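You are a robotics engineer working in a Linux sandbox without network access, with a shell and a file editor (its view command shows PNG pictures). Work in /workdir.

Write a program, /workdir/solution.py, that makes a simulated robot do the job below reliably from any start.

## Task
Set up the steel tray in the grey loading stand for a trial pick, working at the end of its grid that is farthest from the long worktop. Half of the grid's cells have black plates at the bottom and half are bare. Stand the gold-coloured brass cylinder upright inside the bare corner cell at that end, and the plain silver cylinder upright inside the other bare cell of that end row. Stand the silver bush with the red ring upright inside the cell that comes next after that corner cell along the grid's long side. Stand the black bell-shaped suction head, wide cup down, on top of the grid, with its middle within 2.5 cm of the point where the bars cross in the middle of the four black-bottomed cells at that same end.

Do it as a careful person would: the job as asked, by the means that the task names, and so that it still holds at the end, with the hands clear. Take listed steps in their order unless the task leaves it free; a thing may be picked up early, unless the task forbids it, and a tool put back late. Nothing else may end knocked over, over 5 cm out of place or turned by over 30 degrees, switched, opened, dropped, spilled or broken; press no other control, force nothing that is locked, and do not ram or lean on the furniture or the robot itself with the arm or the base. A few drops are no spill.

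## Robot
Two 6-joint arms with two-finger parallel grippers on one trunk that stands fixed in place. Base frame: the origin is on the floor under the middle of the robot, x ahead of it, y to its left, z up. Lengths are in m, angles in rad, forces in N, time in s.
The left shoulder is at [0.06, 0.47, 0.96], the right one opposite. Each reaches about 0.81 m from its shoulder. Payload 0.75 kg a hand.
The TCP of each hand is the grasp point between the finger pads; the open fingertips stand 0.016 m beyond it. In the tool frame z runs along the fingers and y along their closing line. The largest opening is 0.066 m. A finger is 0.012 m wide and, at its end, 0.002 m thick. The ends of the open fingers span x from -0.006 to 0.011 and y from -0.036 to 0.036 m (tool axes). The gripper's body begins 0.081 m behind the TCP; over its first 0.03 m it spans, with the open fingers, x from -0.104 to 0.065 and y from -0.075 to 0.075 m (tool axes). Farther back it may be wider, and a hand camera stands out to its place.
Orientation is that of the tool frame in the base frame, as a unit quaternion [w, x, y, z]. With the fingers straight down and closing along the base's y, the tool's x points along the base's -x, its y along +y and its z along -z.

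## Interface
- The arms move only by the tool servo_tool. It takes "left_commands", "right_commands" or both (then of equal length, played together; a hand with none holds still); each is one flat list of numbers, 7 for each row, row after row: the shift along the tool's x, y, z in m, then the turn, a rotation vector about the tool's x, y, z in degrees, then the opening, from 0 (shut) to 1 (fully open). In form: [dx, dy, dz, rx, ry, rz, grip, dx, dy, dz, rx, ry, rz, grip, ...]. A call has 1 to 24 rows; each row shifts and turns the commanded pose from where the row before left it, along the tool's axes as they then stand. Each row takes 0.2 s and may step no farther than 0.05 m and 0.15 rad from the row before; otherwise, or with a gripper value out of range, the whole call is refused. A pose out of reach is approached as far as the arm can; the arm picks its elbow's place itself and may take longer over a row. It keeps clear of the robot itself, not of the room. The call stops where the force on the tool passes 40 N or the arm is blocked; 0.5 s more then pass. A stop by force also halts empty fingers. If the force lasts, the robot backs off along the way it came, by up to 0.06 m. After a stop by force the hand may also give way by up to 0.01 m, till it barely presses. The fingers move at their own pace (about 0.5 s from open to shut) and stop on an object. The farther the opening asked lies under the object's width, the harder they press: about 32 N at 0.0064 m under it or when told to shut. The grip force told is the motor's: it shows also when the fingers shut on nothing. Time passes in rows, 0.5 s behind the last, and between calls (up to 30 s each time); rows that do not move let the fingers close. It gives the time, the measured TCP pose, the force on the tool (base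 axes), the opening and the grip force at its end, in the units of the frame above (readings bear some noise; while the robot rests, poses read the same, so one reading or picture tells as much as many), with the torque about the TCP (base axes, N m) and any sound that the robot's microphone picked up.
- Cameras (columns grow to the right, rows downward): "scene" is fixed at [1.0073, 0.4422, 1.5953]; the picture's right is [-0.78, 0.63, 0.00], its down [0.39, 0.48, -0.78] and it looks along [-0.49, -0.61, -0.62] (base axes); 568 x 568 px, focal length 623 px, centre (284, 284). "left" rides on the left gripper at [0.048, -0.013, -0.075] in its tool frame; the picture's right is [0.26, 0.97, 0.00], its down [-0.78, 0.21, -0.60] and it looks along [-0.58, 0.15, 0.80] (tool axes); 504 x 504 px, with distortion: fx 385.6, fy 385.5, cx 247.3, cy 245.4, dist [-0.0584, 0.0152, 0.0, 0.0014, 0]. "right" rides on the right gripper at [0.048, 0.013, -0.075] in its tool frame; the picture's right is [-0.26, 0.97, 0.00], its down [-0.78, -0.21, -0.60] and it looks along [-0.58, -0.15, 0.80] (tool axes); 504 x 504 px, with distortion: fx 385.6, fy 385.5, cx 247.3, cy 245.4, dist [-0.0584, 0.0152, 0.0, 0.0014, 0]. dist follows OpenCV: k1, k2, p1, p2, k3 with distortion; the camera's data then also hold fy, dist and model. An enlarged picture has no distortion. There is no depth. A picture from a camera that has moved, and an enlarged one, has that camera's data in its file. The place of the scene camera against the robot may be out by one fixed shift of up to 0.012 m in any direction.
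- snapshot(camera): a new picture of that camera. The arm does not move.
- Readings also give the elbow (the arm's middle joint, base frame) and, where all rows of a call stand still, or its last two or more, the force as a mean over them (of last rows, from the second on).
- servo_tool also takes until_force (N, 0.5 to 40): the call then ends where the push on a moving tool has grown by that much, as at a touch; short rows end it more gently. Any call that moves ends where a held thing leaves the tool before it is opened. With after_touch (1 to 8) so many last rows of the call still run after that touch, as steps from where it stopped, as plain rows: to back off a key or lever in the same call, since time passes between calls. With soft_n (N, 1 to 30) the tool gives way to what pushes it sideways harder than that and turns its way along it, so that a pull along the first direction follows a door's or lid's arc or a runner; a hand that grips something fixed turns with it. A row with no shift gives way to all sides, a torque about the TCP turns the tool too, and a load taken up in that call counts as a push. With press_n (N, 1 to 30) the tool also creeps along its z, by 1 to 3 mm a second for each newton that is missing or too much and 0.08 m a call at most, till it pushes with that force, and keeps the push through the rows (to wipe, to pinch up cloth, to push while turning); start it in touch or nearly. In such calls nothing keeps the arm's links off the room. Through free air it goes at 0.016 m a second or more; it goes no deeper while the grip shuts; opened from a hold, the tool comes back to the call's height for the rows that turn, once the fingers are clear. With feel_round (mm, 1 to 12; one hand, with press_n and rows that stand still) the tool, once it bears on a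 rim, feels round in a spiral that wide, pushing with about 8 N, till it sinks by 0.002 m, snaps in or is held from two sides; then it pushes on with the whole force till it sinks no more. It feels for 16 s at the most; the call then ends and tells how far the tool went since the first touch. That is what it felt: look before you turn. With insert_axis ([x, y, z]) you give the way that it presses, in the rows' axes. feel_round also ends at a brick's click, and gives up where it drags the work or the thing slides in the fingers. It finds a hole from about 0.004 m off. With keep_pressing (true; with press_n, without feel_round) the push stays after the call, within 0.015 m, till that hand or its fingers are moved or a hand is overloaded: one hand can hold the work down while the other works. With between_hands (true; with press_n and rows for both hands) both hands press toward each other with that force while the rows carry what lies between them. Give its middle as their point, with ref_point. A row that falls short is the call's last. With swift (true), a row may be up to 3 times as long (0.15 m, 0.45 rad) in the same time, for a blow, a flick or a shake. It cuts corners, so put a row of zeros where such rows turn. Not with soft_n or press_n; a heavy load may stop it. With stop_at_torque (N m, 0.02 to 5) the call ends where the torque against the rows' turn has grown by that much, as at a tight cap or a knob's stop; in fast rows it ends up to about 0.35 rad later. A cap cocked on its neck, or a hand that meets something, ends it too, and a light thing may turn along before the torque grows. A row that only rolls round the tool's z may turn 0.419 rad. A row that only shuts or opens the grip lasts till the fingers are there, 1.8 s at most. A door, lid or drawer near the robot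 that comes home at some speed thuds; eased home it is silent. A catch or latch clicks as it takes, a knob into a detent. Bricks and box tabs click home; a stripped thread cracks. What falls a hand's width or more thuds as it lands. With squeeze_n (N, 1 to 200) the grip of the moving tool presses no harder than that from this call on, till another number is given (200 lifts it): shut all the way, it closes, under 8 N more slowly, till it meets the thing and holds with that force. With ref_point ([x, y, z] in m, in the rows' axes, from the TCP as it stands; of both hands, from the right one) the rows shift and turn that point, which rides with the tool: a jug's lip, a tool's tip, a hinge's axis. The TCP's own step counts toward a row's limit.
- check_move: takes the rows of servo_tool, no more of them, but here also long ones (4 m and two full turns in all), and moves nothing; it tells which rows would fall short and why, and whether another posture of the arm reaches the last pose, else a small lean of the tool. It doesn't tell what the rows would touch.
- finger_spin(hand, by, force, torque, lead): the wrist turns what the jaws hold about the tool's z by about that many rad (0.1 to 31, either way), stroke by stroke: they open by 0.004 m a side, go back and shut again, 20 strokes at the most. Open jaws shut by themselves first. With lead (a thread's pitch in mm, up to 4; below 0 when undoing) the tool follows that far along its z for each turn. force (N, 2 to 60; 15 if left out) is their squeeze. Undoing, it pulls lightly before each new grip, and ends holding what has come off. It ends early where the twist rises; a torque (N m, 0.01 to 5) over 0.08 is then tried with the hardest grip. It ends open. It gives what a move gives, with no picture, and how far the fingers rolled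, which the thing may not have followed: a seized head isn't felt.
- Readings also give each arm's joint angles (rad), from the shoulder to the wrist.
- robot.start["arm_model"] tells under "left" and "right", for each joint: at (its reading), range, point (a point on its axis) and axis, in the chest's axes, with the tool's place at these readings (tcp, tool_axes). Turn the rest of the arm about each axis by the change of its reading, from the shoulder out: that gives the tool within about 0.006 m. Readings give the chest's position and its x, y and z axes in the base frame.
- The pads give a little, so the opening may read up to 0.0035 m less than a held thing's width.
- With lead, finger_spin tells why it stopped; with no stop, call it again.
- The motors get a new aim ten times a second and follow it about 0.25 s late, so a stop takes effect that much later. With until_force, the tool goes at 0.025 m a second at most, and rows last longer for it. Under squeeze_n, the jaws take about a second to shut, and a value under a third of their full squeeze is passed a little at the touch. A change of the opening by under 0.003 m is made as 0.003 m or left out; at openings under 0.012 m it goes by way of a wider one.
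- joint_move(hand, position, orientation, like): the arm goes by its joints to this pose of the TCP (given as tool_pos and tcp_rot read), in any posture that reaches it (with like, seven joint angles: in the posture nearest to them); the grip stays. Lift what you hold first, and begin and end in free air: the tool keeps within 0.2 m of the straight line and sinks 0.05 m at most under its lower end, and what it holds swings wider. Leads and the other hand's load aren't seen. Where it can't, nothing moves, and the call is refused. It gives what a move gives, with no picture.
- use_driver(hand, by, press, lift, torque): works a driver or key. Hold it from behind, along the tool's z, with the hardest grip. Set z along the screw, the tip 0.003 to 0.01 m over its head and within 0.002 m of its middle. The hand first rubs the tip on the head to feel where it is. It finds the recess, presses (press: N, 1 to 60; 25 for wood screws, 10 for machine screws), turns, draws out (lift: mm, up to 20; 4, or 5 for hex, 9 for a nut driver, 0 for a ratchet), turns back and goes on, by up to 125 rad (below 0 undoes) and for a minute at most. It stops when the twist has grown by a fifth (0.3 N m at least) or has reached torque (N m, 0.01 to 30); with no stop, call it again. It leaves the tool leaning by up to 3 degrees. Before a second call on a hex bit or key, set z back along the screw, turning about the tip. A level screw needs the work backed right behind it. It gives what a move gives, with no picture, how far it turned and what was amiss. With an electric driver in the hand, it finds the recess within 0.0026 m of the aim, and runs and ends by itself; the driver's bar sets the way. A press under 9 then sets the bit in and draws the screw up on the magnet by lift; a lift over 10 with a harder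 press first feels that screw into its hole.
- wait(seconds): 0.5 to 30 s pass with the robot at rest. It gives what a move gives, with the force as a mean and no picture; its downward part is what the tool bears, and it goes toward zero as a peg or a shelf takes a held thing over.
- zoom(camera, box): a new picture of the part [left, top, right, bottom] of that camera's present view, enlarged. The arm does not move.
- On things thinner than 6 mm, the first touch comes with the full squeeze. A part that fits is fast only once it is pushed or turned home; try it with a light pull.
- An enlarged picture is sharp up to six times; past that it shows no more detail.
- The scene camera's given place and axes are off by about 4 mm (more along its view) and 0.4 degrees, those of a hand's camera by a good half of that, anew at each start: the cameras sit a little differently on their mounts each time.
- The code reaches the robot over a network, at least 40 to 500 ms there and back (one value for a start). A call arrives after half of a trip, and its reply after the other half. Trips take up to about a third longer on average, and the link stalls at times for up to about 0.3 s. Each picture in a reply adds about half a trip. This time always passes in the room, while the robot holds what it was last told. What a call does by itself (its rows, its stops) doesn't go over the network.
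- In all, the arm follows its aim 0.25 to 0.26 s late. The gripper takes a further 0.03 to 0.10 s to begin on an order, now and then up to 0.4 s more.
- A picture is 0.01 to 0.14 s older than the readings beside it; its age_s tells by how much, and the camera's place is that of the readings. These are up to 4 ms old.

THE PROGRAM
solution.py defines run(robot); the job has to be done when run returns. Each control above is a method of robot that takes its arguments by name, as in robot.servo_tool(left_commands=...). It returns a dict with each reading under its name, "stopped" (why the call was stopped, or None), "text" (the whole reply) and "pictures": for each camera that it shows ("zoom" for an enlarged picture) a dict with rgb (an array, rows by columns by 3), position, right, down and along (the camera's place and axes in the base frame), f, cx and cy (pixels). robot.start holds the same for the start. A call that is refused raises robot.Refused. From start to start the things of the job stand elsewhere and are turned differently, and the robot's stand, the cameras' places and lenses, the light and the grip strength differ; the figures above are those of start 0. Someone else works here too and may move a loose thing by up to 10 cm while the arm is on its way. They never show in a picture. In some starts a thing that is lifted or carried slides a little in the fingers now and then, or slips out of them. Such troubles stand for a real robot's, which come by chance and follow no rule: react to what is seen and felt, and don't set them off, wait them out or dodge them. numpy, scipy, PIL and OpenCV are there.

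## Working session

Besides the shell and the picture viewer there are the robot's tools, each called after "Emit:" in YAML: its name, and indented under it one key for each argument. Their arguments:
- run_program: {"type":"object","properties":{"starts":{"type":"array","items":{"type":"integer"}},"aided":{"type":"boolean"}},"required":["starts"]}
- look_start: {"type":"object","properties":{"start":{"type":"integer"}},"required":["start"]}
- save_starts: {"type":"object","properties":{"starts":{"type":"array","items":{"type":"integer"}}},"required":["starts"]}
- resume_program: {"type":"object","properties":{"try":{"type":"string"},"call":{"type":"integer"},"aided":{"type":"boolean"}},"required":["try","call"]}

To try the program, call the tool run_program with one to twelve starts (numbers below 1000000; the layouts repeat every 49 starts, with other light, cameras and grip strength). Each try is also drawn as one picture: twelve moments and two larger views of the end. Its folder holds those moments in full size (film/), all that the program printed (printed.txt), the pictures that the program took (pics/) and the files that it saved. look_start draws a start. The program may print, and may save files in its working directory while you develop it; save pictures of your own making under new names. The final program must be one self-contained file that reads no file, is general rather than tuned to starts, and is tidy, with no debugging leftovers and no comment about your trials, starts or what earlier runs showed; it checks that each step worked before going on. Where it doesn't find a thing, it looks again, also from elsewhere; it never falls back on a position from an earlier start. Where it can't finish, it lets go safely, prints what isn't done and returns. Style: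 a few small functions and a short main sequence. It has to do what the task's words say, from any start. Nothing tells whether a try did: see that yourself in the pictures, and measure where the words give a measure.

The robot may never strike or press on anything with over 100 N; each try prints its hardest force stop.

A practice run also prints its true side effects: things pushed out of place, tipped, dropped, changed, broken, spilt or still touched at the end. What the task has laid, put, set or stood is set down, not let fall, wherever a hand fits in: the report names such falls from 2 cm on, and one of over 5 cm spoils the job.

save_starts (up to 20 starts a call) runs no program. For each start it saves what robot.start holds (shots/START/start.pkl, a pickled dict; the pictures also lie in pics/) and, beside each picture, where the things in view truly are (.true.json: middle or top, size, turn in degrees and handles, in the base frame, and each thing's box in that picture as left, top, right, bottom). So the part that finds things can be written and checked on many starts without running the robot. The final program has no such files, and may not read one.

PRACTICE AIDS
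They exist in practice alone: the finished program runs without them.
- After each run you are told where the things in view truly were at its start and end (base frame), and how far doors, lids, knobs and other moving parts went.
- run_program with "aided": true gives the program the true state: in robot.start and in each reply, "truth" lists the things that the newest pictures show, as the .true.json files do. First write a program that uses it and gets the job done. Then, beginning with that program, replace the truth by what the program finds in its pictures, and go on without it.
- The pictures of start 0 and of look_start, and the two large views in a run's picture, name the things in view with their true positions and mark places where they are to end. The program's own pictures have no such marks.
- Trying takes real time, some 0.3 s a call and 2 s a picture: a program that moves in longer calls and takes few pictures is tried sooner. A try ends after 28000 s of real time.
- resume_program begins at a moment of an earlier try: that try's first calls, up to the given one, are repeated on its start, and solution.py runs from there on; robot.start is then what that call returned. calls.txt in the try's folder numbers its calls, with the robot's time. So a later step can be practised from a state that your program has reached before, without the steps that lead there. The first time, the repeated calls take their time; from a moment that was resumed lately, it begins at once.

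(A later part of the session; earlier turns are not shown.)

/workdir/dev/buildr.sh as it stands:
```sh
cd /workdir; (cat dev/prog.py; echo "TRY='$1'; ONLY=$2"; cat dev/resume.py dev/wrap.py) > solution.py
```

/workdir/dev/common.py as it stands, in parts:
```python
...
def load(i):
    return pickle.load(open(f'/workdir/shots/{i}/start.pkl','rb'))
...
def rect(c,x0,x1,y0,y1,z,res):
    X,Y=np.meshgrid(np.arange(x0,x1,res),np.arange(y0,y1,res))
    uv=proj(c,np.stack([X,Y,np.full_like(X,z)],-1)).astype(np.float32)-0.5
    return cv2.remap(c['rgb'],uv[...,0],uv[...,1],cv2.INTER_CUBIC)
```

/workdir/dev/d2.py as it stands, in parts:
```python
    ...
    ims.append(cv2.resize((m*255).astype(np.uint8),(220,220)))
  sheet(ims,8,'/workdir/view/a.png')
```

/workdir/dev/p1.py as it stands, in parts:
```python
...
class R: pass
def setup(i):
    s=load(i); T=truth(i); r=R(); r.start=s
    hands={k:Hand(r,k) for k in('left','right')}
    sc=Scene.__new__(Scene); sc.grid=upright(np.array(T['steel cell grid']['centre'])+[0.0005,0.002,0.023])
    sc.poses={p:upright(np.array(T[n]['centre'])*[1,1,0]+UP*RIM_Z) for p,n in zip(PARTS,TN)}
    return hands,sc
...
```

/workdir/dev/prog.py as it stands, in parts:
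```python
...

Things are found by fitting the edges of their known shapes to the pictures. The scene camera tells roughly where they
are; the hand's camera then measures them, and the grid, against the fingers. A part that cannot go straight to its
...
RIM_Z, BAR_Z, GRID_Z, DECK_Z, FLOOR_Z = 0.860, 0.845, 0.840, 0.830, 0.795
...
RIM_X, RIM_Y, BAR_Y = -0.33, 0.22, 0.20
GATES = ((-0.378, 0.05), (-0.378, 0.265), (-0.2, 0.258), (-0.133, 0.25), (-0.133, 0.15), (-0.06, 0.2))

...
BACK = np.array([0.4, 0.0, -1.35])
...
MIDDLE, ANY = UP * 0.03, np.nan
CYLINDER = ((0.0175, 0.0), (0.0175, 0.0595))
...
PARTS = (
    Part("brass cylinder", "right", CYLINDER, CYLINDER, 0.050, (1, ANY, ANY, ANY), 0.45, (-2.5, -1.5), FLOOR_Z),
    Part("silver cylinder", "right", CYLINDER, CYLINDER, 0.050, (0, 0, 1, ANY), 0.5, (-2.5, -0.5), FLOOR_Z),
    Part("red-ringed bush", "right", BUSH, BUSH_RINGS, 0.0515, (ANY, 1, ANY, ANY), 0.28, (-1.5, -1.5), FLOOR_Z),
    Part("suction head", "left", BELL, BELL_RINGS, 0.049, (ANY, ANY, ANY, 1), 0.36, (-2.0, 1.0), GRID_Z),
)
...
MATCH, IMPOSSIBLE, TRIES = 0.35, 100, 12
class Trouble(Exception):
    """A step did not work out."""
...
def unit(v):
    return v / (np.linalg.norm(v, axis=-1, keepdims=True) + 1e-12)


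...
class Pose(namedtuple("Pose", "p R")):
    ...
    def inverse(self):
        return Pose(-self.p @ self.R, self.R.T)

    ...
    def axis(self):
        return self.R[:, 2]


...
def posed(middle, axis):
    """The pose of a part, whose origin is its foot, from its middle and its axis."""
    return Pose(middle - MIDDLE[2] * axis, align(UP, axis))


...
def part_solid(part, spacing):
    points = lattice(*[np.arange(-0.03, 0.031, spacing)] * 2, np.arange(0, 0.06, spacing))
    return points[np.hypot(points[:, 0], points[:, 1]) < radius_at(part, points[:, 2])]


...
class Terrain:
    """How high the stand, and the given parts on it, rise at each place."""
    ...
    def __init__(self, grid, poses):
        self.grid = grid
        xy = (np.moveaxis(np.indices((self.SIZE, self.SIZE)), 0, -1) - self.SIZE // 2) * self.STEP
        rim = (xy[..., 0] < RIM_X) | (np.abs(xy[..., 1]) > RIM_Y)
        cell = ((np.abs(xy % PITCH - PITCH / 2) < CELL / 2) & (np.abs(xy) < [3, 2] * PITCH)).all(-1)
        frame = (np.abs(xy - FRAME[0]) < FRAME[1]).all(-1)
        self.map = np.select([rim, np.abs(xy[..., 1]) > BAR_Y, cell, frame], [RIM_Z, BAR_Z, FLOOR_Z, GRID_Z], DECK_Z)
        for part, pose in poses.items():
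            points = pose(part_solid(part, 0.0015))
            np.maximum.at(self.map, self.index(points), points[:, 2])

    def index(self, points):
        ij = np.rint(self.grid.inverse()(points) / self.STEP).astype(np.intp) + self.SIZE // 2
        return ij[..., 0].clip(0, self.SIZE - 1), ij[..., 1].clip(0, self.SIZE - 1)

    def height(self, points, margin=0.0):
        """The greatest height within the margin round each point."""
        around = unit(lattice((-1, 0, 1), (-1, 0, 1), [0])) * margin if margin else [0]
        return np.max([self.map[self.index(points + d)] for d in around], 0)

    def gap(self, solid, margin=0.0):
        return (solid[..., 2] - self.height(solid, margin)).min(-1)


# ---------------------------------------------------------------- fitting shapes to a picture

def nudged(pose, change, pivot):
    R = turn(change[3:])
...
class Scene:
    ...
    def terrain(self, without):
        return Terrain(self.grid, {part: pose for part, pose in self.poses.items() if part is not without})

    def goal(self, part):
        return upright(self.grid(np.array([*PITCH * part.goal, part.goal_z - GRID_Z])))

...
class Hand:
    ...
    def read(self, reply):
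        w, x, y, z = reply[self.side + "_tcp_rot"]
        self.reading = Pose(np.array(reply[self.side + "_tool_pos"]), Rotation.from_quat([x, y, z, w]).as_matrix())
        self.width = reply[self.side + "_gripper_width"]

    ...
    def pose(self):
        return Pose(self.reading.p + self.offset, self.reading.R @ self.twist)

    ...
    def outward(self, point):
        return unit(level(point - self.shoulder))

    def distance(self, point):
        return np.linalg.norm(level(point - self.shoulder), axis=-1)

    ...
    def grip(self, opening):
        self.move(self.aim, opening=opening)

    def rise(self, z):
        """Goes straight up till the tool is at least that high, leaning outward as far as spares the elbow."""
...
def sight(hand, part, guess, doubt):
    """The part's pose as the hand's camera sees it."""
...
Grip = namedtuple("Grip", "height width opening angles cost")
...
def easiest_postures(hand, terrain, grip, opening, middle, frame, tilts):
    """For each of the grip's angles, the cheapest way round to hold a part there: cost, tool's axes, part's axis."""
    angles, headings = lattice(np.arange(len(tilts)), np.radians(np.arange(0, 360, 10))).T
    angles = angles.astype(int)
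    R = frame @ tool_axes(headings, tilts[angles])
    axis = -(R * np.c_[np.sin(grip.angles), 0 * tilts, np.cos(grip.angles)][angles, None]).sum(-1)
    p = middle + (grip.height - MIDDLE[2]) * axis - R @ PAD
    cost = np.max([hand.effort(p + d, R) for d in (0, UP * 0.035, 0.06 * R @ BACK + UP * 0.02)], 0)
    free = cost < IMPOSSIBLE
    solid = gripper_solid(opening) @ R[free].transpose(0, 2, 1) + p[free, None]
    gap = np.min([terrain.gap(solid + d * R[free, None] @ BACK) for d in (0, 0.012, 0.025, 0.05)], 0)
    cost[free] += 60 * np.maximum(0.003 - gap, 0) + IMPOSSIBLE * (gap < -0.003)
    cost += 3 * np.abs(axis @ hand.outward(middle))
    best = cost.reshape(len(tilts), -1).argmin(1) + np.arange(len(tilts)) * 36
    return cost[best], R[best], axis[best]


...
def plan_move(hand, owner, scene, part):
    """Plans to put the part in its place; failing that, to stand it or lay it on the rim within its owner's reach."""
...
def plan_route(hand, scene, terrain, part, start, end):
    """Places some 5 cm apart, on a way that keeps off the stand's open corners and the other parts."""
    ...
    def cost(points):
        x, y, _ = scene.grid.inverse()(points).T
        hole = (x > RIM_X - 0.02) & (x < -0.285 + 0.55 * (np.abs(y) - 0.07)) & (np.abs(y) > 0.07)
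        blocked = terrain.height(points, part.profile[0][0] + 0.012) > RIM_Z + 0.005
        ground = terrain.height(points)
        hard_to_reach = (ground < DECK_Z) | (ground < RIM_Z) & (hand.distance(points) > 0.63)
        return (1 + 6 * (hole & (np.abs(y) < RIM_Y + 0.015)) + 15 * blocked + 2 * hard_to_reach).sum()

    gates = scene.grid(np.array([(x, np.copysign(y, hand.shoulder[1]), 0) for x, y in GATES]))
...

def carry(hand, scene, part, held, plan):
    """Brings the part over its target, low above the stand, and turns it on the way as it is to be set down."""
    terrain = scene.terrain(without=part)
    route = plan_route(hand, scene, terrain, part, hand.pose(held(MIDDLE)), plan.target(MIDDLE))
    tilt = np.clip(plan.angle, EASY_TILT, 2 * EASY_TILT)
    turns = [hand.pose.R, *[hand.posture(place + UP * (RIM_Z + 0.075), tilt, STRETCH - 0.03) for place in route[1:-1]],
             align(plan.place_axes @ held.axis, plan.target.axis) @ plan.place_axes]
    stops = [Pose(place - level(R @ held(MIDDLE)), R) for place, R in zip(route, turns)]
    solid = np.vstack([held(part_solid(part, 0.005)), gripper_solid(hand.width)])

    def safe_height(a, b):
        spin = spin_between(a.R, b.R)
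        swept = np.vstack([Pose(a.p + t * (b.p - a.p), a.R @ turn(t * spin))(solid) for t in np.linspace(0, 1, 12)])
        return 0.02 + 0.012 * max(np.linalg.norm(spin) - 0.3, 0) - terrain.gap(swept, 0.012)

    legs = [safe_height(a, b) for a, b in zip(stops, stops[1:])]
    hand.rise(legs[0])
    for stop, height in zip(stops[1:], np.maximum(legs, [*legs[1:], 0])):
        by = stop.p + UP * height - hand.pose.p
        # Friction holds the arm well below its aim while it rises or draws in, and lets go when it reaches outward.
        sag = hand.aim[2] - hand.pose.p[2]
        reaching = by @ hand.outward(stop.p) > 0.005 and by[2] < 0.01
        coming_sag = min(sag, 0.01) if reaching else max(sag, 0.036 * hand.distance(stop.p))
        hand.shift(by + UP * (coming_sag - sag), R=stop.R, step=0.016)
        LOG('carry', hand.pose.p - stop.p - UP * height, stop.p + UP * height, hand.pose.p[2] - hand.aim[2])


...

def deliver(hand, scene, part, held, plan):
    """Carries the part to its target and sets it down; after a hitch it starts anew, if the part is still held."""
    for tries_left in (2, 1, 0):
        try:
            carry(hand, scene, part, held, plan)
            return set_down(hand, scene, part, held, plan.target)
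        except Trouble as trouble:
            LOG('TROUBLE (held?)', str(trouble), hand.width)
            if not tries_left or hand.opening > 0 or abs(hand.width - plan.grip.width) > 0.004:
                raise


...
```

```bash
cd /workdir; cat > dev/ev.sh <<'E'
grep "TROUBLE\|STOP\|plan\|truth" /workdir/runs/$1/log.txt | grep -v "held?" | awk '/truth/{k=$4; l[k]=$0; p=1; next} {if(p){for(k in l) print l[k]; delete l; p=0}; print} END{for(k in l) print l[k]}' | sed 's/; the commanded.*//; s/  */ /g' | cut -c1-150 | awk '{s=$0; sub(/^ *[0-9.]+ #[0-9]+ /,"",s); if(s!=last) print; last=s}'
E
for s in 3 26 47; do echo == $s; sh dev/ev.sh 024_start$s; done
```

```text
== 3
 26.1 #17 plan 0.6783 0.05 26 pick [ 0.37 0.21 -0.91] [-0.78 -0.45 -0.42] to [ 0.582 -0.1 0.795] [ 0. -0. 1.] [ 0.34 0.28 -0.9 ]
 54.6 #37 truth brass bla [0.494, -0.061, 0.849] 90
 54.6 #38 TROUBLE injected drop
 103.1 #58 plan 5.033 0.008 106 pick [ 0.24 0.01 -0.97] [-0.97 -0.01 -0.24] to [ 0.34 -0.102 0.878] [ 0.77 -0.64 0. ] [ 0.21 -0.18 -0.96]
 148.2 #89 truth brass bla [0.363, -0.128, 0.878] 90
 162.0 #101 plan 4.33 0.05 -50 pick [-0.55 0.4 -0.73] [ 0.56 -0.47 -0.68] to [ 0.363 -0.181 0.86 ] [0. 0. 1.] [ 0.38 -0.66 -0.64]
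 183.6 #109 truth red-ringe [0.519, 0.282, 0.409] 90
 212.7 #132 truth brass bla [0.361, -0.184, 0.891] 4
 310.8 #167 plan 0.7403 0.05 26 pick [ 0.32 0.27 -0.91] [-0.7 -0.58 -0.42] to [ 0.582 -0.1 0.795] [ 0. -0. 1.] [ 0.34 0.28 -0.9 ]
 352.3 #202 truth brass bla [0.584, -0.098, 0.826] 2
 457.4 #240 plan 1.104 0.05 38 pick [ 0.57 0.21 -0.79] [-0.74 -0.27 -0.61] to [ 0.582 -0.034 0.795] [ 0. -0. 1.] [ 0.47 0.4 -0.79]
 484.6 #261 truth aluminium [0.578, -0.183, 0.861] 6
 484.6 #262 TROUBLE injected drop
 650.9 #312 plan 1.724 0.05 38 pick [ 0.58 -0.13 -0.8 ] [-0.74 0.33 -0.59] to [ 0.582 -0.034 0.795] [ 0. -0. 1.] [ 0.47 0.4 -0.79]
 693.4 #341 truth aluminium [0.586, -0.034, 0.825] 0
 698.4 #346 truth steel cel [0.747, -0.003, 0.817] 0
1072.6 #451 plan 1.469 0.049 42 pick [ 0.65 -0.12 -0.75] [-0.74 0.12 -0.66] to [0.615 0.064 0.84 ] [ 0. -0. 1.] [ 0.51 -0.43 -0.74]
1098.9 #467 truth suction h [0.518, 0.254, 0.89] 0
1098.9 #467 STOP stopped in row 1 (left hand): the held thing left the tool
1098.9 #468 TROUBLE stopped in row 1 (left hand): the held thing left the tool
1105.3 #477 plan 1.469 0.049 42 pick [ 0.5 -0.43 -0.75] [-0.58 0.47 -0.66] to [0.615 0.064 0.84 ] [ 0. -0. 1.] [ 0.51 -0.43 -0.74]
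1143.3 #502 truth suction h [0.615, 0.065, 0.87] 1
== 26
 28.4 #17 plan 0.6618 0.05 22 pick [ 0.27 0.22 -0.94] [-0.72 -0.61 -0.35] to [ 0.522 -0.1 0.795] [ 0. -0. 1.] [ 0.29 0.24 -0.93]
 59.8 #35 truth brass bla [0.434, -0.059, 0.849] 85
 59.8 #36 TROUBLE injected drop
 118.0 #57 plan 9.306 0.055 70 pick [-0.31 0.32 -0.89] [-0.95 -0.16 0.28] to [ 0.303 -0.121 0.86 ] [ 0. -0. 1.] [ 0.94 0. -0.34]
 146.8 #70 truth brass bla [0.442, -0.008, 0.851] 77
 146.8 #70 STOP stopped in row 10 (right hand): the held thing left the tool
 146.8 #71 TROUBLE stopped in row 10 (right hand): the held thing left the tool
 212.3 #96 plan 5.026 0.008 98 pick [ 0.33 0.03 -0.94] [-0.93 -0.14 -0.33] to [ 0.277 -0.046 0.878] [ 0.87 -0.5 0. ] [ 0.12 -0.07 -0.99]
 247.6 #115 truth brass bla [0.42, -0.011, 0.848] 87
 247.6 #115 STOP stopped in row 2 (right hand): the held thing left the tool
 247.6 #116 TROUBLE stopped in row 2 (right hand): the held thing left the tool
 293.4 #137 plan 4.924 0.008 98 pick [ 0.17 0.08 -0.98] [-0.98 -0.1 -0.17] to [ 0.277 -0.046 0.878] [ 0.87 -0.5 0. ] [ 0.12 -0.07 -0.99]
 343.3 #165 truth brass bla [0.309, -0.061, 0.878] 90
 361.8 #178 plan 3.019 0.05 42 pick [-0.62 0.39 -0.67] [-0.59 0.34 0.74] to [ 0.522 -0.1 0.795] [ 0. -0. 1.] [ 0.58 0.33 -0.74]
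 415.0 #207 truth brass bla [0.544, -0.089, 0.825] 0
 423.7 #218 plan 0.8135 0.05 30 pick [ 0.42 0.24 -0.88] [-0.76 -0.44 -0.48] to [ 0.522 -0.034 0.795] [ 0. -0. 1.] [ 0.38 0.32 -0.87]
 454.4 #234 truth aluminium [0.522, -0.19, 0.858] 63
 454.4 #235 TROUBLE injected drop
 501.6 #255 plan 4.425 0.05 36 pick [ 0.09 0.48 -0.87] [-0.02 0.88 0.48] to [ 0.522 -0.034 0.795] [ 0. -0. 1.] [ 0.45 0.38 -0.81]
 557.9 #285 truth aluminium [0.535, -0.033, 0.825] 1
 570.4 #299 plan 0.9553 0.0515 32 pick [ 0.46 0.25 -0.85] [-0.74 -0.43 -0.52] to [ 0.588 -0.1 0.795] [0. 0. 1.] [ 0.41 0.34 -0.85]
 596.0 #312 truth red-ringe [0.508, -0.25, 0.889] 0
 596.0 #313 TROUBLE injected drop
 602.4 #323 plan 0.8016 0.0515 32 pick [ 0.45 0.25 -0.86] [-0.74 -0.43 -0.51] to [ 0.588 -0.1 0.795] [0. 0. 1.] [ 0.41 0.34 -0.85]
 642.0 #345 truth red-ringe [0.601, -0.096, 0.824] 2
 666.8 #364 plan 0.8181 0.049 32 pick [ 0.45 -0.27 -0.85] [-0.74 0.42 -0.53] to [0.556 0.064 0.84 ] [0. 0. 1.] [ 0.41 -0.34 -0.85]
 691.1 #378 truth suction h [0.512, 0.238, 0.89] 0
 691.1 #379 TROUBLE injected drop
 697.5 #389 plan 0.7456 0.049 32 pick [ 0.44 -0.27 -0.85] [-0.74 0.42 -0.52] to [0.556 0.064 0.84 ] [0. 0. 1.] [ 0.41 -0.34 -0.85]
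 722.8 #399 truth suction h [0.393, 0.122, 0.451] 178
 722.8 #399 STOP stopped in row 3 (left hand): the held thing left the tool
 722.8 #400 TROUBLE stopped in row 3 (left hand): the held thing left the tool
 802.8 #421 truth suction h [0.399, 0.129, 0.427] 167
== 47
 25.1 #15 plan 0.6112 0.05 22 pick [ 0.31 0.17 -0.94] [-0.81 -0.47 -0.35] to [ 0.523 -0.105 0.795] [ 0. -0. 1.] [ 0.29 0.24 -0.93]
 33.8 #18 truth brass bla [0.33, -0.186, 0.89] 0
 33.8 #20 TROUBLE it is not where it was expected
 40.0 #30 plan 0.6255 0.05 22 pick [ 0.22 0.27 -0.94] [-0.6 -0.72 -0.35] to [ 0.523 -0.105 0.795] [ 0. -0. 1.] [ 0.29 0.24 -0.93]
 74.2 #50 truth brass bla [0.401, -0.067, 0.859] 0
 74.2 #51 TROUBLE injected drop
 109.2 #69 plan 0.3175 0.05 22 pick [ 0.25 0.29 -0.93] [-0.59 -0.71 -0.38] to [ 0.523 -0.105 0.795] [ 0. -0. 1.] [ 0.29 0.24 -0.93]
 147.9 #100 truth brass bla [0.533, -0.095, 0.826] 2
 159.5 #113 plan 0.8017 0.05 28 pick [ 0.43 0.15 -0.89] [-0.83 -0.31 -0.46] to [ 0.523 -0.04 0.795] [0. 0. 1.] [ 0.36 0.3 -0.88]
 185.2 #129 truth aluminium [0.667, -0.18, 0.848] 87
 185.2 #130 TROUBLE injected drop
 229.1 #150 TROUBLE the fingers cannot get at it
 423.3 #262 plan 0.8438 0.0515 32 pick [ 0.48 0.17 -0.86] [-0.8 -0.3 -0.52] to [ 0.59 -0.105 0.795] [0. 0. 1.] [ 0.46 0.26 -0.85]
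 450.3 #276 truth red-ringe [0.541, -0.165, 0.85] 82
 450.3 #277 TROUBLE injected drop
 496.4 #295 plan 4.9 0.008 94 pick [-0.02 0.28 -0.96] [ 0.06 -0.96 -0.28] to [ 0.509 -0.305 0.877] [-0.34 0.94 0. ] [-0.02 0.07 -1. ]
 544.5 #319 truth red-ringe [0.506, -0.272, 0.878] 94
 564.3 #335 plan 3.728 0.0515 46 pick [ 0.27 -0.7 -0.67] [ 0.03 -0.69 0.73] to [ 0.59 -0.105 0.795] [0. 0. 1.] [ 0.62 0.36 -0.69]
 609.3 #360 truth red-ringe [0.598, -0.096, 0.825] 1
 629.7 #377 plan 0.7785 0.049 30 pick [ 0.46 -0.17 -0.87] [-0.82 0.3 -0.5 ] to [0.557 0.058 0.84 ] [ 0. -0. 1.] [ 0.38 -0.32 -0.87]
 650.3 #391 truth suction h [0.558, 0.173, 0.864] 13
 650.3 #392 TROUBLE injected drop
 744.6 #413 plan 1.056 0.049 30 pick [ 0.44 -0.43 -0.79] [-0.74 0.32 -0.59] to [0.557 0.058 0.84 ] [ 0. -0. 1.] [ 0.38 -0.32 -0.87]
 786.8 #437 truth suction h [0.567, 0.065, 0.871] 2
```

```bash
cd /workdir && python -c "
import pickle,numpy as np
L=pickle.load(open('runs/024_start3/log.pkl','rb'))
for i in list(range(98,135)):
    n,k,r,T=L[i]
    b=[t['centre'] for t in r.get('truth',[]) if 'bush' in t['name']]
    if 'right_tool_pos' in r: print(i,len(k.get('right_commands',[]))//7,r['right_tool_pos'],r['right_contact_force'],r['right_elbow'],b,re if (re:=[l for l in [r.get('sound')] if l]) else '')
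    else: print(i,n,k,b)
" | cut -c1-170 | head -24; sed -n '100,112p' runs/024_start3/calls.txt | cut -c1-100; ls runs/024_start3/pics | grep -E "^(09[0-9]|1[01][0-9]).*png" | tr '\n' ' '
python -c "
import pickle,numpy as np
L=pickle.load(open('/workdir/runs/024_start26/log.pkl','rb'))
for i in list(range(394,401)):
    n,k,r,T=L[i]
    if 'left_tool_pos' in r: print(i,len(k.get('left_commands',[]))//7,r['time'],r['left_tool_pos'],T['suction head']['centre'])
"
```

```text
98 8 [0.2881, -0.2027, 0.9967] [-7.8, -9.1, -2.8] [0.05, -0.482, 1.2649] [[0.5, -0.239, 0.889]] 
99 1 [0.29, -0.1973, 0.9791] [1.5, 1.0, 6.9] [0.0561, -0.475, 1.2658] [[0.5, -0.239, 0.889]] 
100 snapshot {'camera': 'right'} [[0.5, -0.239, 0.889]]
101 16 [0.4407, -0.1863, 0.9981] [-21.8, -8.1, -4.2] [0.2751, -0.383, 1.1601] [[0.5, -0.239, 0.889]] 
102 5 [0.4212, -0.1665, 0.9237] [4.4, 2.1, 5.2] [0.273, -0.3721, 1.157] [[0.5, -0.239, 0.889]] 
103 snapshot {'camera': 'right'} [[0.5, -0.239, 0.889]]
104 3 [0.3953, -0.1526, 0.8928] [11.7, 7.3, 11.3] [0.2542, -0.3658, 1.173] [[0.489, -0.235, 0.893]] 
105 snapshot {'camera': 'right'} [[0.488, -0.235, 0.893]]
106 3 [0.3776, -0.141, 0.8732] [5.8, 1.4, 5.6] [0.2489, -0.3582, 1.1731] [[0.478, -0.204, 0.861]] 
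107 1 [0.3776, -0.141, 0.8732] [-1.4, -3.2, 2.7] [0.2489, -0.3582, 1.1731] [[0.513, -0.019, 0.41]] 
108 1 [0.3759, -0.138, 0.8744] [-14.6, -9.5, 0.0] [0.2481, -0.3568, 1.173] [[0.516, 0.136, 0.41]] 
109 1 [0.3756, -0.1377, 0.8746] [-5.4, -4.4, 2.4] [0.2481, -0.3568, 1.173] [[0.519, 0.282, 0.409]] 
110 snapshot {'camera': 'right'} [[0.519, 0.282, 0.409]]
111 snapshot {'camera': 'scene'} []
112 zoom {'camera': 'scene', 'box': [85, 202, 179, 296]} []
113 zoom {'camera': 'scene', 'box': [128, 179, 222, 273]} []
114 zoom {'camera': 'scene', 'box': [350, 373, 446, 469]} []
115 zoom {'camera': 'scene', 'box': [357, 350, 451, 444]} []
116 zoom {'camera': 'scene', 'box': [343, 392, 441, 490]} []
117 zoom {'camera': 'scene', 'box': [313, 464, 417, 568]} []
118 zoom {'camera': 'scene', 'box': [412, 275, 506, 369]} []
119 7 [0.3762, -0.1375, 0.9217] [-0.7, -0.9, -14.4] [0.2411, -0.3609, 1.182] [] 
120 2 [0.3768, -0.1372, 0.9339] [0.1, 0.9, -13.9] [0.2379, -0.363, 1.1841] [] 
121 15 [0.3499, -0.1584, 0.9608] [8.3, 7.4, -10.4] [0.11, -0.4152, 1.2569] [] 
100 162.1 s snapshot
101 174.6 s servo_tool
102 176.2 s servo_tool
103 176.3 s snapshot
104 178.3 s servo_tool
105 178.4 s snapshot
106 180.6 s servo_tool
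107 181.4 s servo_tool
108 182.2 s servo_tool
109 183.6 s servo_tool
110 183.7 s snapshot
111 184.6 s snapshot
112 185.0 s zoom
094_right.png 113_scene.png 114_zoom.png 115_zoom.png 116_zoom.png 117_zoom.png 394 3 715.3 [0.5127, 0.2427, 0.9212] [0.512, 0.238, 0.89]
395 1 717.0 [0.5138, 0.2418, 0.921] [0.513, 0.238, 0.89]
398 3 720.5 [0.515, 0.2412, 0.9387] [0.517, 0.238, 0.891]
399 3 722.8 [0.5382, 0.2011, 0.9547] [0.393, 0.122, 0.451]
400 1 723.8 [0.5382, 0.2011, 0.9547] [0.393, 0.13, 0.427]
```

```bash
cd /workdir && cat > dev/c3.py <<'E'
import sys,glob,pickle,re,numpy as np
TN=['brass blank','aluminium blank','red-ringed short bush','suction head']
for d in sorted(sum((glob.glob('/workdir/runs/%s_*'%a) for a in sys.argv[1:]),[])):
    L=pickle.load(open(d+'/log.pkl','rb'))
    for i,(n,k,r,T) in enumerate(L):
        if r.get('stopped') and 'left the tool' in r['stopped']:
            side='left' if 'left_commands' in k else 'right'
            S=[j for j in range(i+1) if side+'_commands' in L[j][1]]
            g=max(j for j in S[1:] if L[j][1][side+'_commands'][-1]==0 and L[S[S.index(j)-1]][1][side+'_commands'][-1]>0)
            p=np.array(L[g][2][side+'_tool_pos'])
            name=min((t for t in TN if t in L[g][3]),key=lambda t:np.linalg.norm(L[g][3][t]['centre']-p)) if L[g][3] else None
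            print(d[-11:],name,r['stopped'][11:17],end=': ')
            for j in [j for j in S if j>=g][-4:]:
                rr,TT=L[j][2],L[j][3]
                print('tool',((np.array(rr[side+'_tool_pos'])-p)*1000).round().astype(int),'part',((np.array(TT[name]['centre'])-L[g][3][name]['centre'])*1000).round().astype(int) if name else '','w%.0f'%(rr[side+'_gripper_width']*1000),end=' | ')
            print('tilt',T[name]['tilt'] if name else '')
E
python dev/c3.py 012 014 018 022 023 024 | sed 's/  */ /g; s/\[ /[/g'
```

```text
012_start11 red-ringed short bush row 3 : tool [0 0 0] part [0 0 0] w25 | tool [-2 -1 9] part [-3 -1 9] w25 | tool [43 13 16] part [16 2 0] w0 | tilt 0
012_start11 red-ringed short bush row 4 : tool [0 0 0] part [0 0 0] w25 | tool [-3 -2 9] part [-4 -1 9] w25 | tool [46 13 17] part [13 5 0] w0 | tilt 0
012_start11 red-ringed short bush row 3 : tool [0 0 0] part [0 0 0] w25 | tool [1 1 9] part [-1 0 9] w25 | tool [42 11 18] part [18 3 0] w0 | tilt 0
014_start11 brass blank row 1 : tool [0 0 0] part [0 0 0] w35 | tool [0 -1 24] part [-9 -10 0] w35 | tool [-1 2 26] part [-9 -10 0] w0 | tilt 0
014_start16 brass blank row 2 : tool [0 0 0] part [0 0 0] w34 | tool [-1 -1 24] part [-2 -1 23] w34 | tool [3 22 31] part [-5 1 0] w0 | tilt 0
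014_start17 aluminium blank row 3 : tool [0 0 0] part [0 0 0] w34 | tool [0 -2 8] part [-1 -4 8] w34 | tool [0 -2 17] part [-1 -5 16] w34 | tool [4 38 23] part [11 64 -41] w0 | tilt 86
014_start17 suction head row 3 : tool [1 0 14] part [0 1 14] w56 | tool [2 0 22] part [1 0 22] w56 | tool [14 -40 25] part [14 -39 25] w56 | tool [30 -84 24] part [46 -188 -51] w0 | tilt 156
018_start24 brass blank row 2 : tool [0 0 0] part [0 0 0] w34 | tool [-1 -2 18] part [-1 -4 19] w34 | tool [1 0 44] part [-1 -5 0] w0 | tilt 0
018_start24 aluminium blank row 3 : tool [-2 0 16] part [-3 0 16] w34 | tool [-2 1 20] part [-3 0 20] w34 | tool [-10 44 34] part [-11 42 34] w34 | tool [-23 89 34] part [12 114 -34] w0 | tilt 103
022_start42 red-ringed short bush row 1 : tool [-4 -2 19] part [-5 -2 18] w25 | tool [37 13 30] part [38 14 29] w25 | tool [82 29 21] part [89 26 3] w26 | tool [84 33 21] part [88 28 0] w0 | tilt 0
023_start11 red-ringed short bush row 3 : tool [0 0 0] part [0 0 0] w25 | tool [1 1 17] part [-1 0 0] w0 | tilt 0
023_start47 suction head row 1 : tool [0 0 0] part [0 0 0] w55 | tool [0 0 15] part [1 1 14] w55 | tool [0 0 23] part [2 5 6] w57 | tool [2 -1 37] part [4 6 0] w0 | tilt 0
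024_start26 brass blank row 10: tool [0 0 0] part [0 0 0] w34 | tool [1 4 80] part [8 52 2] w0 | tilt 77
024_start26 brass blank row 2 : tool [0 0 0] part [0 0 0] w35 | tool [-4 -4 30] part [-3 -4 25] w34 | tool [-1 -1 68] part [-22 -4 -3] w0 | tilt 87
024_start26 suction head row 3 : tool [0 0 0] part [0 0 0] w56 | tool [1 -1 18] part [4 0 1] w54 | tool [24 -41 34] part [-120 -116 -439] w0 | tilt 178
/024_start3 suction head row 1 : tool [0 0 0] part [0 0 0] w55 | tool [1 -1 16] part [1 -1 15] w55 | tool [0 -1 22] part [-1 -1 20] w56 | tool [8 -1 31] part [-1 -2 0] w0 | tilt 0
```

```bash
cd /workdir/dev && cat > r1.py <<'E'
from p1 import *
i=int(sys.argv[1]); s=load(i); hands,sc=setup(i)
g=sc.grid.p
im=rect(s['pictures']['scene'],g[0]-.47,g[0]+.1,g[1]-.36,g[1]+.36,0.835,0.0008)
im=np.ascontiguousarray(im)
def px(p): return (int((p[0]-g[0]+.47)/.0008),int((p[1]-g[1]+.36)/.0008))
for j in range(49):
    if j%int(sys.argv[2]): continue
    hs,s2=setup(j)
    for k,p in enumerate(PARTS):
        r=plan_route(hs[p.side],s2,s2.terrain(p),p,s2.poses[p](MIDDLE),s2.goal(p)(MIDDLE))-s2.grid.p+g
        cv2.polylines(im,[np.array([px(q) for q in r])],False,[(255,170,0),(0,150,255),(255,0,0),(0,200,0)][k],1)
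        cv2.circle(im,px(r[0]),3,(0,0,0),-1)
        s2.poses[p]=s2.goal(p)
for x in np.arange(-.4,.1,.1): cv2.putText(im,'%.1f'%x,px(g+[x,-.34,0]),0,.4,(255,255,0)); cv2.line(im,px(g+[x,-.36,0]),px(g+[x,-.345,0]),(255,255,0))
cv2.imwrite('/workdir/view/a.png',im[...,::-1])
E
python r1.py 26 2
```

```text
(no output)
```

View /workdir/view/a.png

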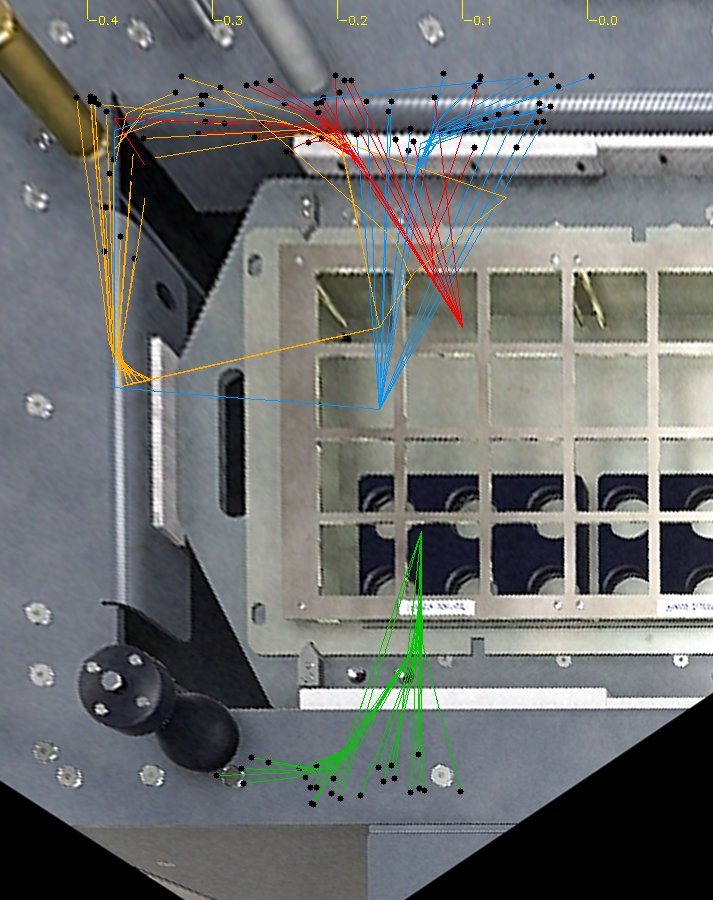

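```bash
cd /workdir && python - <<'E'
s=open('dev/prog.py').read()
def rep(a,b,n=1):
    global s
    assert s.count(a)==n,(a,s.count(a))
    s=s.replace(a,b)
rep('''            np.maximum.at(self.map, self.index(points), points[:, 2])
''','''            np.maximum.at(self.map, self.index(points), points[:, 2])
        self.halo = cv2.dilate(self.map * (self.map > RIM_Z + 0.01), np.ones((15, 15))) + 0.018
''')
rep('''        return (solid[..., 2] - self.height(solid, margin)).min(-1)
''','''        return (solid[..., 2] - self.height(solid, margin)).min(-1)

    def crowding(self, solid):
        """How deep the solid comes into a margin round the parts that rise above the rim."""
        return np.maximum(self.halo[self.index(solid)] - solid[..., 2], 0).max(-1)
''')
rep('''    gap = np.min([terrain.gap(solid + d * R[free, None] @ BACK) for d in (0, 0.012, 0.025, 0.05)], 0)
    cost[free] += 60 * np.maximum(0.003 - gap, 0) + IMPOSSIBLE * (gap < -0.003)
''','''    swept = np.hstack([solid + d * R[free, None] @ BACK for d in (0, 0.012, 0.025, 0.05)])
    gap = terrain.gap(swept)
    cost[free] += 60 * np.maximum(0.003 - gap, 0) + IMPOSSIBLE * (gap < -0.003) + 25 * terrain.crowding(swept)
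''')
rep('''GATES = ((-0.378, 0.05), (-0.378, 0.265), (-0.2, 0.258), (-0.133, 0.25), (-0.133, 0.15), (-0.06, 0.2))''',
'''GATES = ((-0.38, 0.04), (-0.38, 0.27), (-0.2, 0.265), (-0.125, 0.262), (-0.133, 0.15), (-0.07, 0.2))''')
rep('''        hole = (x > RIM_X - 0.02) & (x < -0.285 + 0.55 * (np.abs(y) - 0.07)) & (np.abs(y) > 0.07)
''','''        near_hole = np.clip(1 - (x + 0.285 - 0.55 * (np.abs(y) - 0.07)) / 0.08, 0, 1)
        near_hole *= (x > RIM_X - 0.025) & (np.abs(y) > 0.07) & (np.abs(y) < RIM_Y + 0.025)
''')
rep('''(1 + 6 * (hole & (np.abs(y) < RIM_Y + 0.015)) + 15''','''(1 + 6 * near_hole + 15''')
rep('''def carry(''','''def lift(hand, part, held):
    """Lifts the part off the ground, sees that it comes along, and gives its pose in the tool's frame."""
    hand.rise(hand.pose.p[2] + 0.018)
    now = hand.pose.inverse() @ sight(hand, part, hand.pose @ held, 0.008)
    if np.linalg.norm(now(MIDDLE) - held(MIDDLE)) > 0.007:
        raise Trouble("it slides in the fingers")
    return now


def carry(''')
rep('''    deliver(hand, scene, part, held, plan)
    scene.poses''','''    deliver(hand, scene, part, lift(hand, part, held), plan)
    scene.poses''')
open('dev/prog.py','w').write(s)
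E
cd dev; export OMP_NUM_THREADS=1 OPENBLAS_NUM_THREADS=1; (python p1.py 0 > /tmp/q10.txt & python p1.py 1 > /tmp/q11.txt; wait); diff <(sort -n /tmp/p10.txt /tmp/p11.txt | sed 's/ [0-9.]*$//') <(sort -n /tmp/q10.txt /tmp/q11.txt| sed 's/ [0-9.]*$//') | grep '^[<>]' | sort -k2,2n -s | cut -c1-100| head -40; python r1.py 26 2
```

```text
<  3 |  r0.43 g28 c0.7 y0 > y4 |  r0.55 g40 c1.2 y0 > y0 |  r0.50 g44 c1.5 y12 > y-2 |  r0.51 g44 c1
>  3 |  r0.43 g28 c0.7 y0 > y-5 |  r0.55 g40 c1.3 y-10 > y0 |  r0.50 g44 c1.5 y12 > y-2 |  r0.51 g44
<  7 |  r0.42 g28 c0.7 y-2 > y4 |  r0.63 g40 c1.1 y0 > y0 |  r0.52 g42 c1.5 y-4 > y-2 |  r0.56 g44 c
>  7 |  r0.42 g28 c0.7 y-2 > y4 |  r0.63 g40 c1.3 y19 > y0 |  r0.52 g42 c1.5 y-4 > y-2 |  r0.56 g44 
<  8 |  r0.39 g28 c0.7 y0 > y4 |  r0.57 g40 c1.2 y0 > y0 |  r0.49 g44 c1.6 y-13 > y-2 |  r0.53 g44 c
>  8 |  r0.39 g28 c0.7 y0 > y4 |  r0.57 g40 c1.3 y0 > y0 |  r0.49 g44 c1.6 y-13 > y-2 |  r0.53 g44 c
< 17 |  r0.40 g28 c0.8 y0 > y-5 |  r0.55 g40 c1.1 y-4 > y0 |  r0.49 g44 c1.6 y-13 > y-2 |  r0.51 g44
> 17 |  r0.40 g29 c1.0 y0 > y-15 |  r0.55 g40 c1.1 y5 > y0 |  r0.49 g44 c1.6 y-13 > y-2 |  r0.51 g44
< 18 |  r0.41 g26 c0.6 y3 > y-1 |  r0.56 g40 c1.1 y2 > y4 |  r0.49 g40 c1.2 y3 > y1 |  r0.50 g24 c0.
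> 18 |  r0.41 g26 c0.6 y3 > y-1 |  r0.56 g40 c1.2 y-7 > y4 |  r0.49 g40 c1.2 y3 > y1 |  r0.50 g24 c0
< 27 |  r0.39 g22 c0.6 y-4 > y1 |  r0.52 g28 c0.8 y-3 > y-2 |  r0.47 g32 c0.8 y2 > y-4 |  r0.45 g32 
> 27 |  r0.39 g22 c0.6 y-4 > y1 |  r0.52 g28 c1.0 y-3 > y-2 |  r0.47 g32 c0.8 y2 > y-4 |  r0.45 g32 
< 36 |  r0.35 g28 c0.9 y-2 > y4 |  r0.63 g40 c1.1 y0 > y0 |  r0.51 g44 c1.5 y-11 > y-2 |  r0.46 g44 
> 36 |  r0.35 g28 c0.9 y-2 > y4 |  r0.63 g40 c1.3 y0 > y0 |  r0.51 g44 c1.5 y-11 > y-2 |  r0.46 g44 
```

View /workdir/view/a.png

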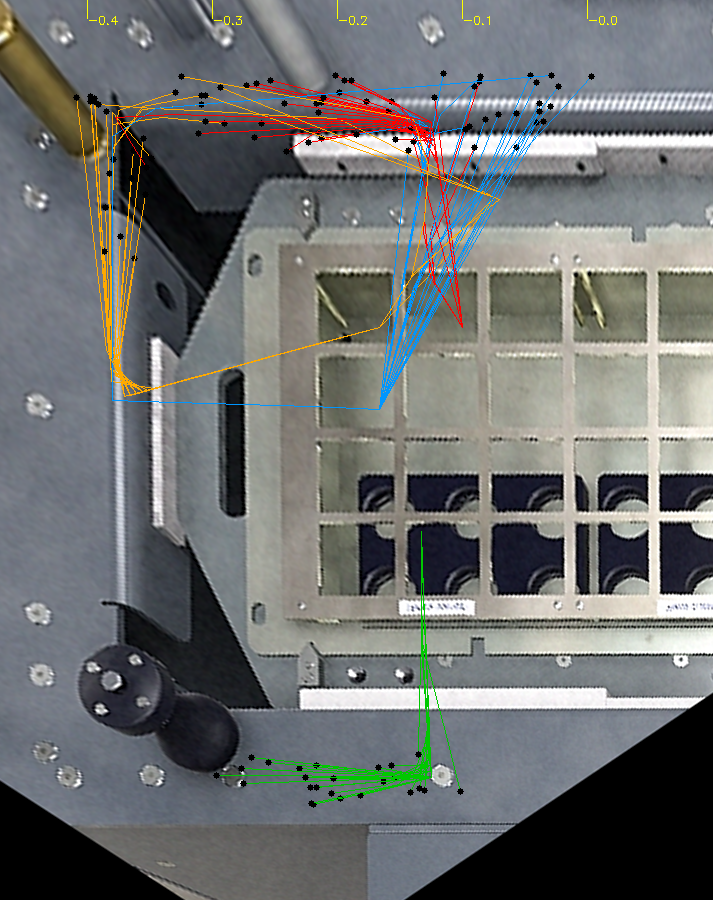

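```bash
cd /workdir && python - <<'E'
s=open('dev/prog.py').read()
def rep(a,b,n=1):
    global s
    assert s.count(a)==n,(a,s.count(a))
    s=s.replace(a,b)
rep('''        hard_to_reach = (ground < DECK_Z) | (ground < RIM_Z) & (hand.distance(points) > 0.63)
        return (1 + 6 * near_hole + 15 * blocked + 2 * hard_to_reach).sum()
''','''        hard_to_reach = 2 * (ground < DECK_Z) + (ground < RIM_Z) * np.clip(100 * (hand.distance(points) - 0.6), 0, 6)
        return (1 + 6 * near_hole + 15 * blocked + hard_to_reach).sum()
''')
open('dev/prog.py','w').write(s)
E
cd dev; python r1.py 26 1; python - <<'E'
import sys; sys.argv=['x','0']
from p1 import *
import pickle
L=pickle.load(open('/workdir/runs/024_start47/log.pkl','rb'))
print(L[150][3]['aluminium blank'])
E
grep "recognise silver" ../runs/024_start47/log.txt | sed -n '/#1[45][0-9]/p' | sort -k11 | tail -8 | cut -c1-120
```

```text
{'name': 'aluminium blank', 'centre': [0.667, -0.18, 0.848], 'size': [0.035, 0.035, 0.06], 'yaw': 105.0, 'tilt': 87, 'foot_top_z': [0.825, 0.871]}
 190.6 #143 recognise silver cylinder [ 0.626 -0.312  0.911] [ 0.51 -0.8   0.31] 0.378 1
 190.6 #143 recognise silver cylinder [ 0.627 -0.312  0.911] [ 0.51 -0.8   0.31] 0.3787 1
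 190.6 #145 recognise silver cylinder [ 0.673 -0.216  0.87 ] [-0.61  0.41  0.68] 0.3315 1
 229.1 #150 recognise silver cylinder [ 0.661 -0.188  0.86 ] [0.03 0.98 0.21] 0.411 1
 229.1 #150 recognise silver cylinder [ 0.661 -0.188  0.86 ] [0.03 0.98 0.21] 0.4123 1
 190.6 #145 recognise silver cylinder [ 0.675 -0.214  0.87 ] [0.42 0.46 0.78] 0.5055 1
 190.6 #145 recognise silver cylinder [ 0.675 -0.214  0.87 ] [0.42 0.46 0.78] 0.5131 1
 190.6 #145 recognise silver cylinder [ 0.681 -0.228  0.85 ] [0.94 0.17 0.29] 0.5245 1
```

View /workdir/view/a.png

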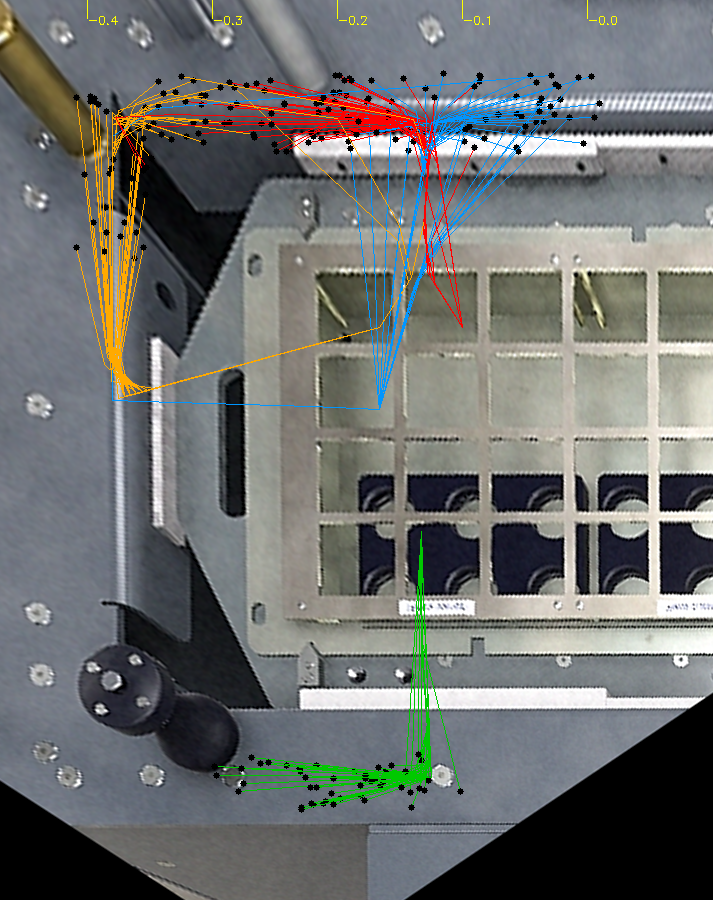

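```bash
cd /workdir; grep "recognise silver" runs/024_start47/log.txt | sed -n '/#1[45][0-9]/p' | awk '{print $(NF-1)*$NF, $0}' | sort -rn | head -6 | cut -c1-120; grep "#150 " runs/024_start47/log.txt | cut -c1-120; ls runs/024_start47/pics | grep -E "^1[45].*png" | tr '\n' ' '; sed -n '138,152p' runs/024_start47/calls.txt | tr '\n' ';'
```

```text
0.8053  239.6 #156 recognise silver cylinder [ 0.657 -0.191  0.845] [0.91 0.42 0.02] 0.8053 1
0.7768  190.6 #142 recognise silver cylinder [ 0.662 -0.184  0.857] [-0.9  -0.44 -0.07] 0.7768 1
0.7643  190.6 #142 recognise silver cylinder [ 0.657 -0.19   0.847] [-0.91 -0.42 -0.03] 0.7643 1
0.7229  190.6 #142 recognise silver cylinder [ 0.665 -0.182  0.861] [0.89 0.45 0.12] 0.7229 1
0.6572  229.1 #150 recognise silver cylinder [ 0.661 -0.185  0.844] [0.9  0.43 0.08] 0.6572 1
0.6552  229.1 #150 recognise silver cylinder [ 0.661 -0.185  0.844] [0.9  0.43 0.08] 0.6552 1
 229.1 #150 grid [-2.   2.1 -3.6] [ 0.9 -0.7  0.2] 0.7065 311
 229.1 #150 recognise silver cylinder [ 0.661 -0.185  0.844] [0.9  0.43 0.08] 0.6552 1
 229.1 #150 recognise silver cylinder [ 0.655 -0.188  0.842] [-0.8  -0.39  0.46] 0.4029 1
 229.1 #150 recognise silver cylinder [ 0.653 -0.188  0.851] [0.62 0.38 0.68] 0.3445 1
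 229.1 #150 recognise silver cylinder [ 0.661 -0.188  0.86 ] [0.03 0.98 0.21] 0.411 1
 229.1 #150 recognise silver cylinder [ 0.661 -0.185  0.844] [0.9  0.43 0.08] 0.6572 1
 229.1 #150 recognise silver cylinder [ 0.656 -0.187  0.842] [-0.82 -0.39  0.41] 0.4081 1
 229.1 #150 recognise silver cylinder [ 0.653 -0.188  0.851] [0.6  0.37 0.7 ] 0.3739 1
 229.1 #150 recognise silver cylinder [ 0.661 -0.188  0.86 ] [0.03 0.98 0.21] 0.4123 1
 229.1 #150 TROUBLE the fingers cannot get at it
140_right.png 145_right.png 146_scene.png 147_zoom.png 148_zoom.png 158_scene.png 159_zoom.png 138 195.6 s zoom;139 196.9 s zoom;140 198.1 s zoom;141 199.1 s zoom;142 205.3 s zoom;143 210.8 s zoom;144 217.3 s zoom;145 223.1 s zoom;146 224.2 s zoom;147 228.3 s servo_tool;148 229.1 s servo_tool;149 229.2 s snapshot;150 235.8 s servo_tool;151 237.0 s servo_tool;152 239.6 s servo_tool;
```

```bash
cd /workdir/dev && cat > p4.py <<'E'
from p1 import *
# random lying cylinders/bushes on the deck and grid near the routes: share with a plan
rng=np.random.default_rng(5); N=36
base=prog.grips
def more(part):
    foot, top = 2 * part.profile[0][0], 2 * part.profile[-1][0]
    anyway=np.radians(np.arange(0,360,6))
    return base(part)+tuple(Grip(h,foot,foot+0.008,anyway,0.8) for h in (0.006,0.03,0.054)) if part.profile==CYLINDER else base(part)
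prog.grips=[base,more][int(sys.argv[1])]
out=''
t0=time.time()
for n in range(N):
    hands,sc=setup([47,3,26][n%3]); p=PARTS[1]; h=hands['right']
    sc.poses[PARTS[0]]=sc.goal(PARTS[0])
    T=Terrain(sc.grid,{})
    while 1:
        a=rng.uniform(0,2*np.pi); axis=np.array([np.cos(a),np.sin(a),0]); m=sc.grid(np.array([rng.uniform(-.2,-.04),rng.uniform(-.19,-.15),0]))
        if n==0: m=np.array([.661,-.183,0]); axis=unit(np.array([.9,.43,0]))
        m[2]=.8475; pose=posed(m,axis); g=T.gap(pose(part_solid(p,.002)))
        if g>-.003 or n==0: break
    sc.poses[p]=pose
    try: pl=plan_move(h,h,sc,p); r='h%d g%d c%.1f %s'%(pl.grip.height*1000,np.degrees(pl.angle),pl.cost,'GOAL' if pl.target.p[2]<.8 else 'stand' if pl.target.axis[2]>.9 else 'lie')
    except Trouble: r='NONE'
    out+='r%.2f a%4d %s\n'%(h.distance(m),np.degrees(np.arctan2(np.cross(h.outward(m),axis)[2],h.outward(m)@axis)),r)
print(out,time.time()-t0)
E
export OMP_NUM_THREADS=1 OPENBLAS_NUM_THREADS=1; (python p4.py 0 > /tmp/a0.txt & python p4.py 1 > /tmp/a1.txt; wait); paste /tmp/a0.txt <(cut -c13- /tmp/a1.txt) | sort | expand -t 36
```

```text
 87.42825484275818                  6535645
r0.53 a -30 NONE                    h54 g138 c7.1 lie
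r0.53 a -32 h8 g130 c5.9 lie        h8 g130 c5.9 lie
r0.54 a -50 h8 g110 c5.2 lie        h8 g110 c5.2 lie
r0.54 a 151 h55 g-48 c7.7 stand     h55 g-48 c7.7 stand
r0.54 a 157 h55 g-48 c6.7 stand     h55 g-48 c6.7 stand
r0.57 a -31 h8 g90 c7.0 lie         h6 g132 c6.7 lie
r0.58 a -27 h8 g98 c5.6 lie         h8 g98 c5.6 lie
r0.58 a -49 h8 g102 c5.9 lie        h8 g102 c5.9 lie
r0.59 a 135 h50 g-40 c5.7 stand     h50 g-40 c5.7 stand
r0.59 a 146 h55 g-44 c7.2 stand     h30 g312 c7.2 stand
r0.60 a -14 h8 g126 c5.8 lie        h8 g126 c5.8 lie
r0.60 a -18 h8 g134 c7.0 lie        h54 g108 c6.7 lie
r0.60 a 153 h55 g-44 c6.7 stand     h55 g-44 c6.7 stand
r0.61 a -36 h8 g102 c6.3 lie        h8 g102 c6.3 lie
r0.61 a 150 h50 g-54 c7.0 stand     h50 g-54 c7.0 stand
r0.61 a 159 h55 g-48 c7.5 stand     h55 g-48 c7.5 stand
r0.61 a 164 h55 g-59 c9.1 stand     h55 g-59 c9.1 stand
r0.62 a -50 h8 g90 c7.1 lie         h8 g90 c7.1 lie
r0.62 a 137 h50 g-42 c5.8 stand     h50 g-42 c5.8 stand
r0.63 a -36 h8 g110 c5.6 lie        h8 g110 c5.6 lie
r0.63 a -38 h8 g90 c6.7 lie         h54 g108 c6.7 lie
r0.63 a 147 h50 g-64 c9.5 stand     h50 g-64 c9.5 stand
r0.63 a 151 h50 g-48 c6.0 stand     h50 g-48 c6.0 stand
r0.64 a 144 h50 g-68 c11.0 stand    h30 g300 c9.7 stand
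r0.64 a 148 h50 g-44 c6.0 stand     h50 g-44 c6.0 stand
r0.65 a -20 NONE                    NONE
r0.65 a 144 h55 g-48 c8.0 stand     h30 g318 c7.3 stand
r0.65 a 153 h55 g-58 c8.6 stand     h30 g312 c7.4 stand
r0.66 a -23 h8 g122 c6.8 lie        h8 g122 c6.8 lie
r0.66 a -26 h8 g130 c6.4 lie        h8 g130 c6.4 lie
r0.66 a -40 h8 g114 c6.9 lie        h8 g114 c6.9 lie
r0.66 a 146 h55 g-54 c8.1 stand     h30 g318 c7.4 stand
r0.66 a 155 h55 g-50 c7.5 stand     h30 g312 c7.3 stand
r0.66 a 158 h55 g-44 c8.7 stand     h30 g312 c7.6 stand
r0.67 a   0 NONE                    h54 g126 c7.4 lie
r0.68 a 155 h55 g-54 c8.4 stand     h30 g312 c8.0 stand
```

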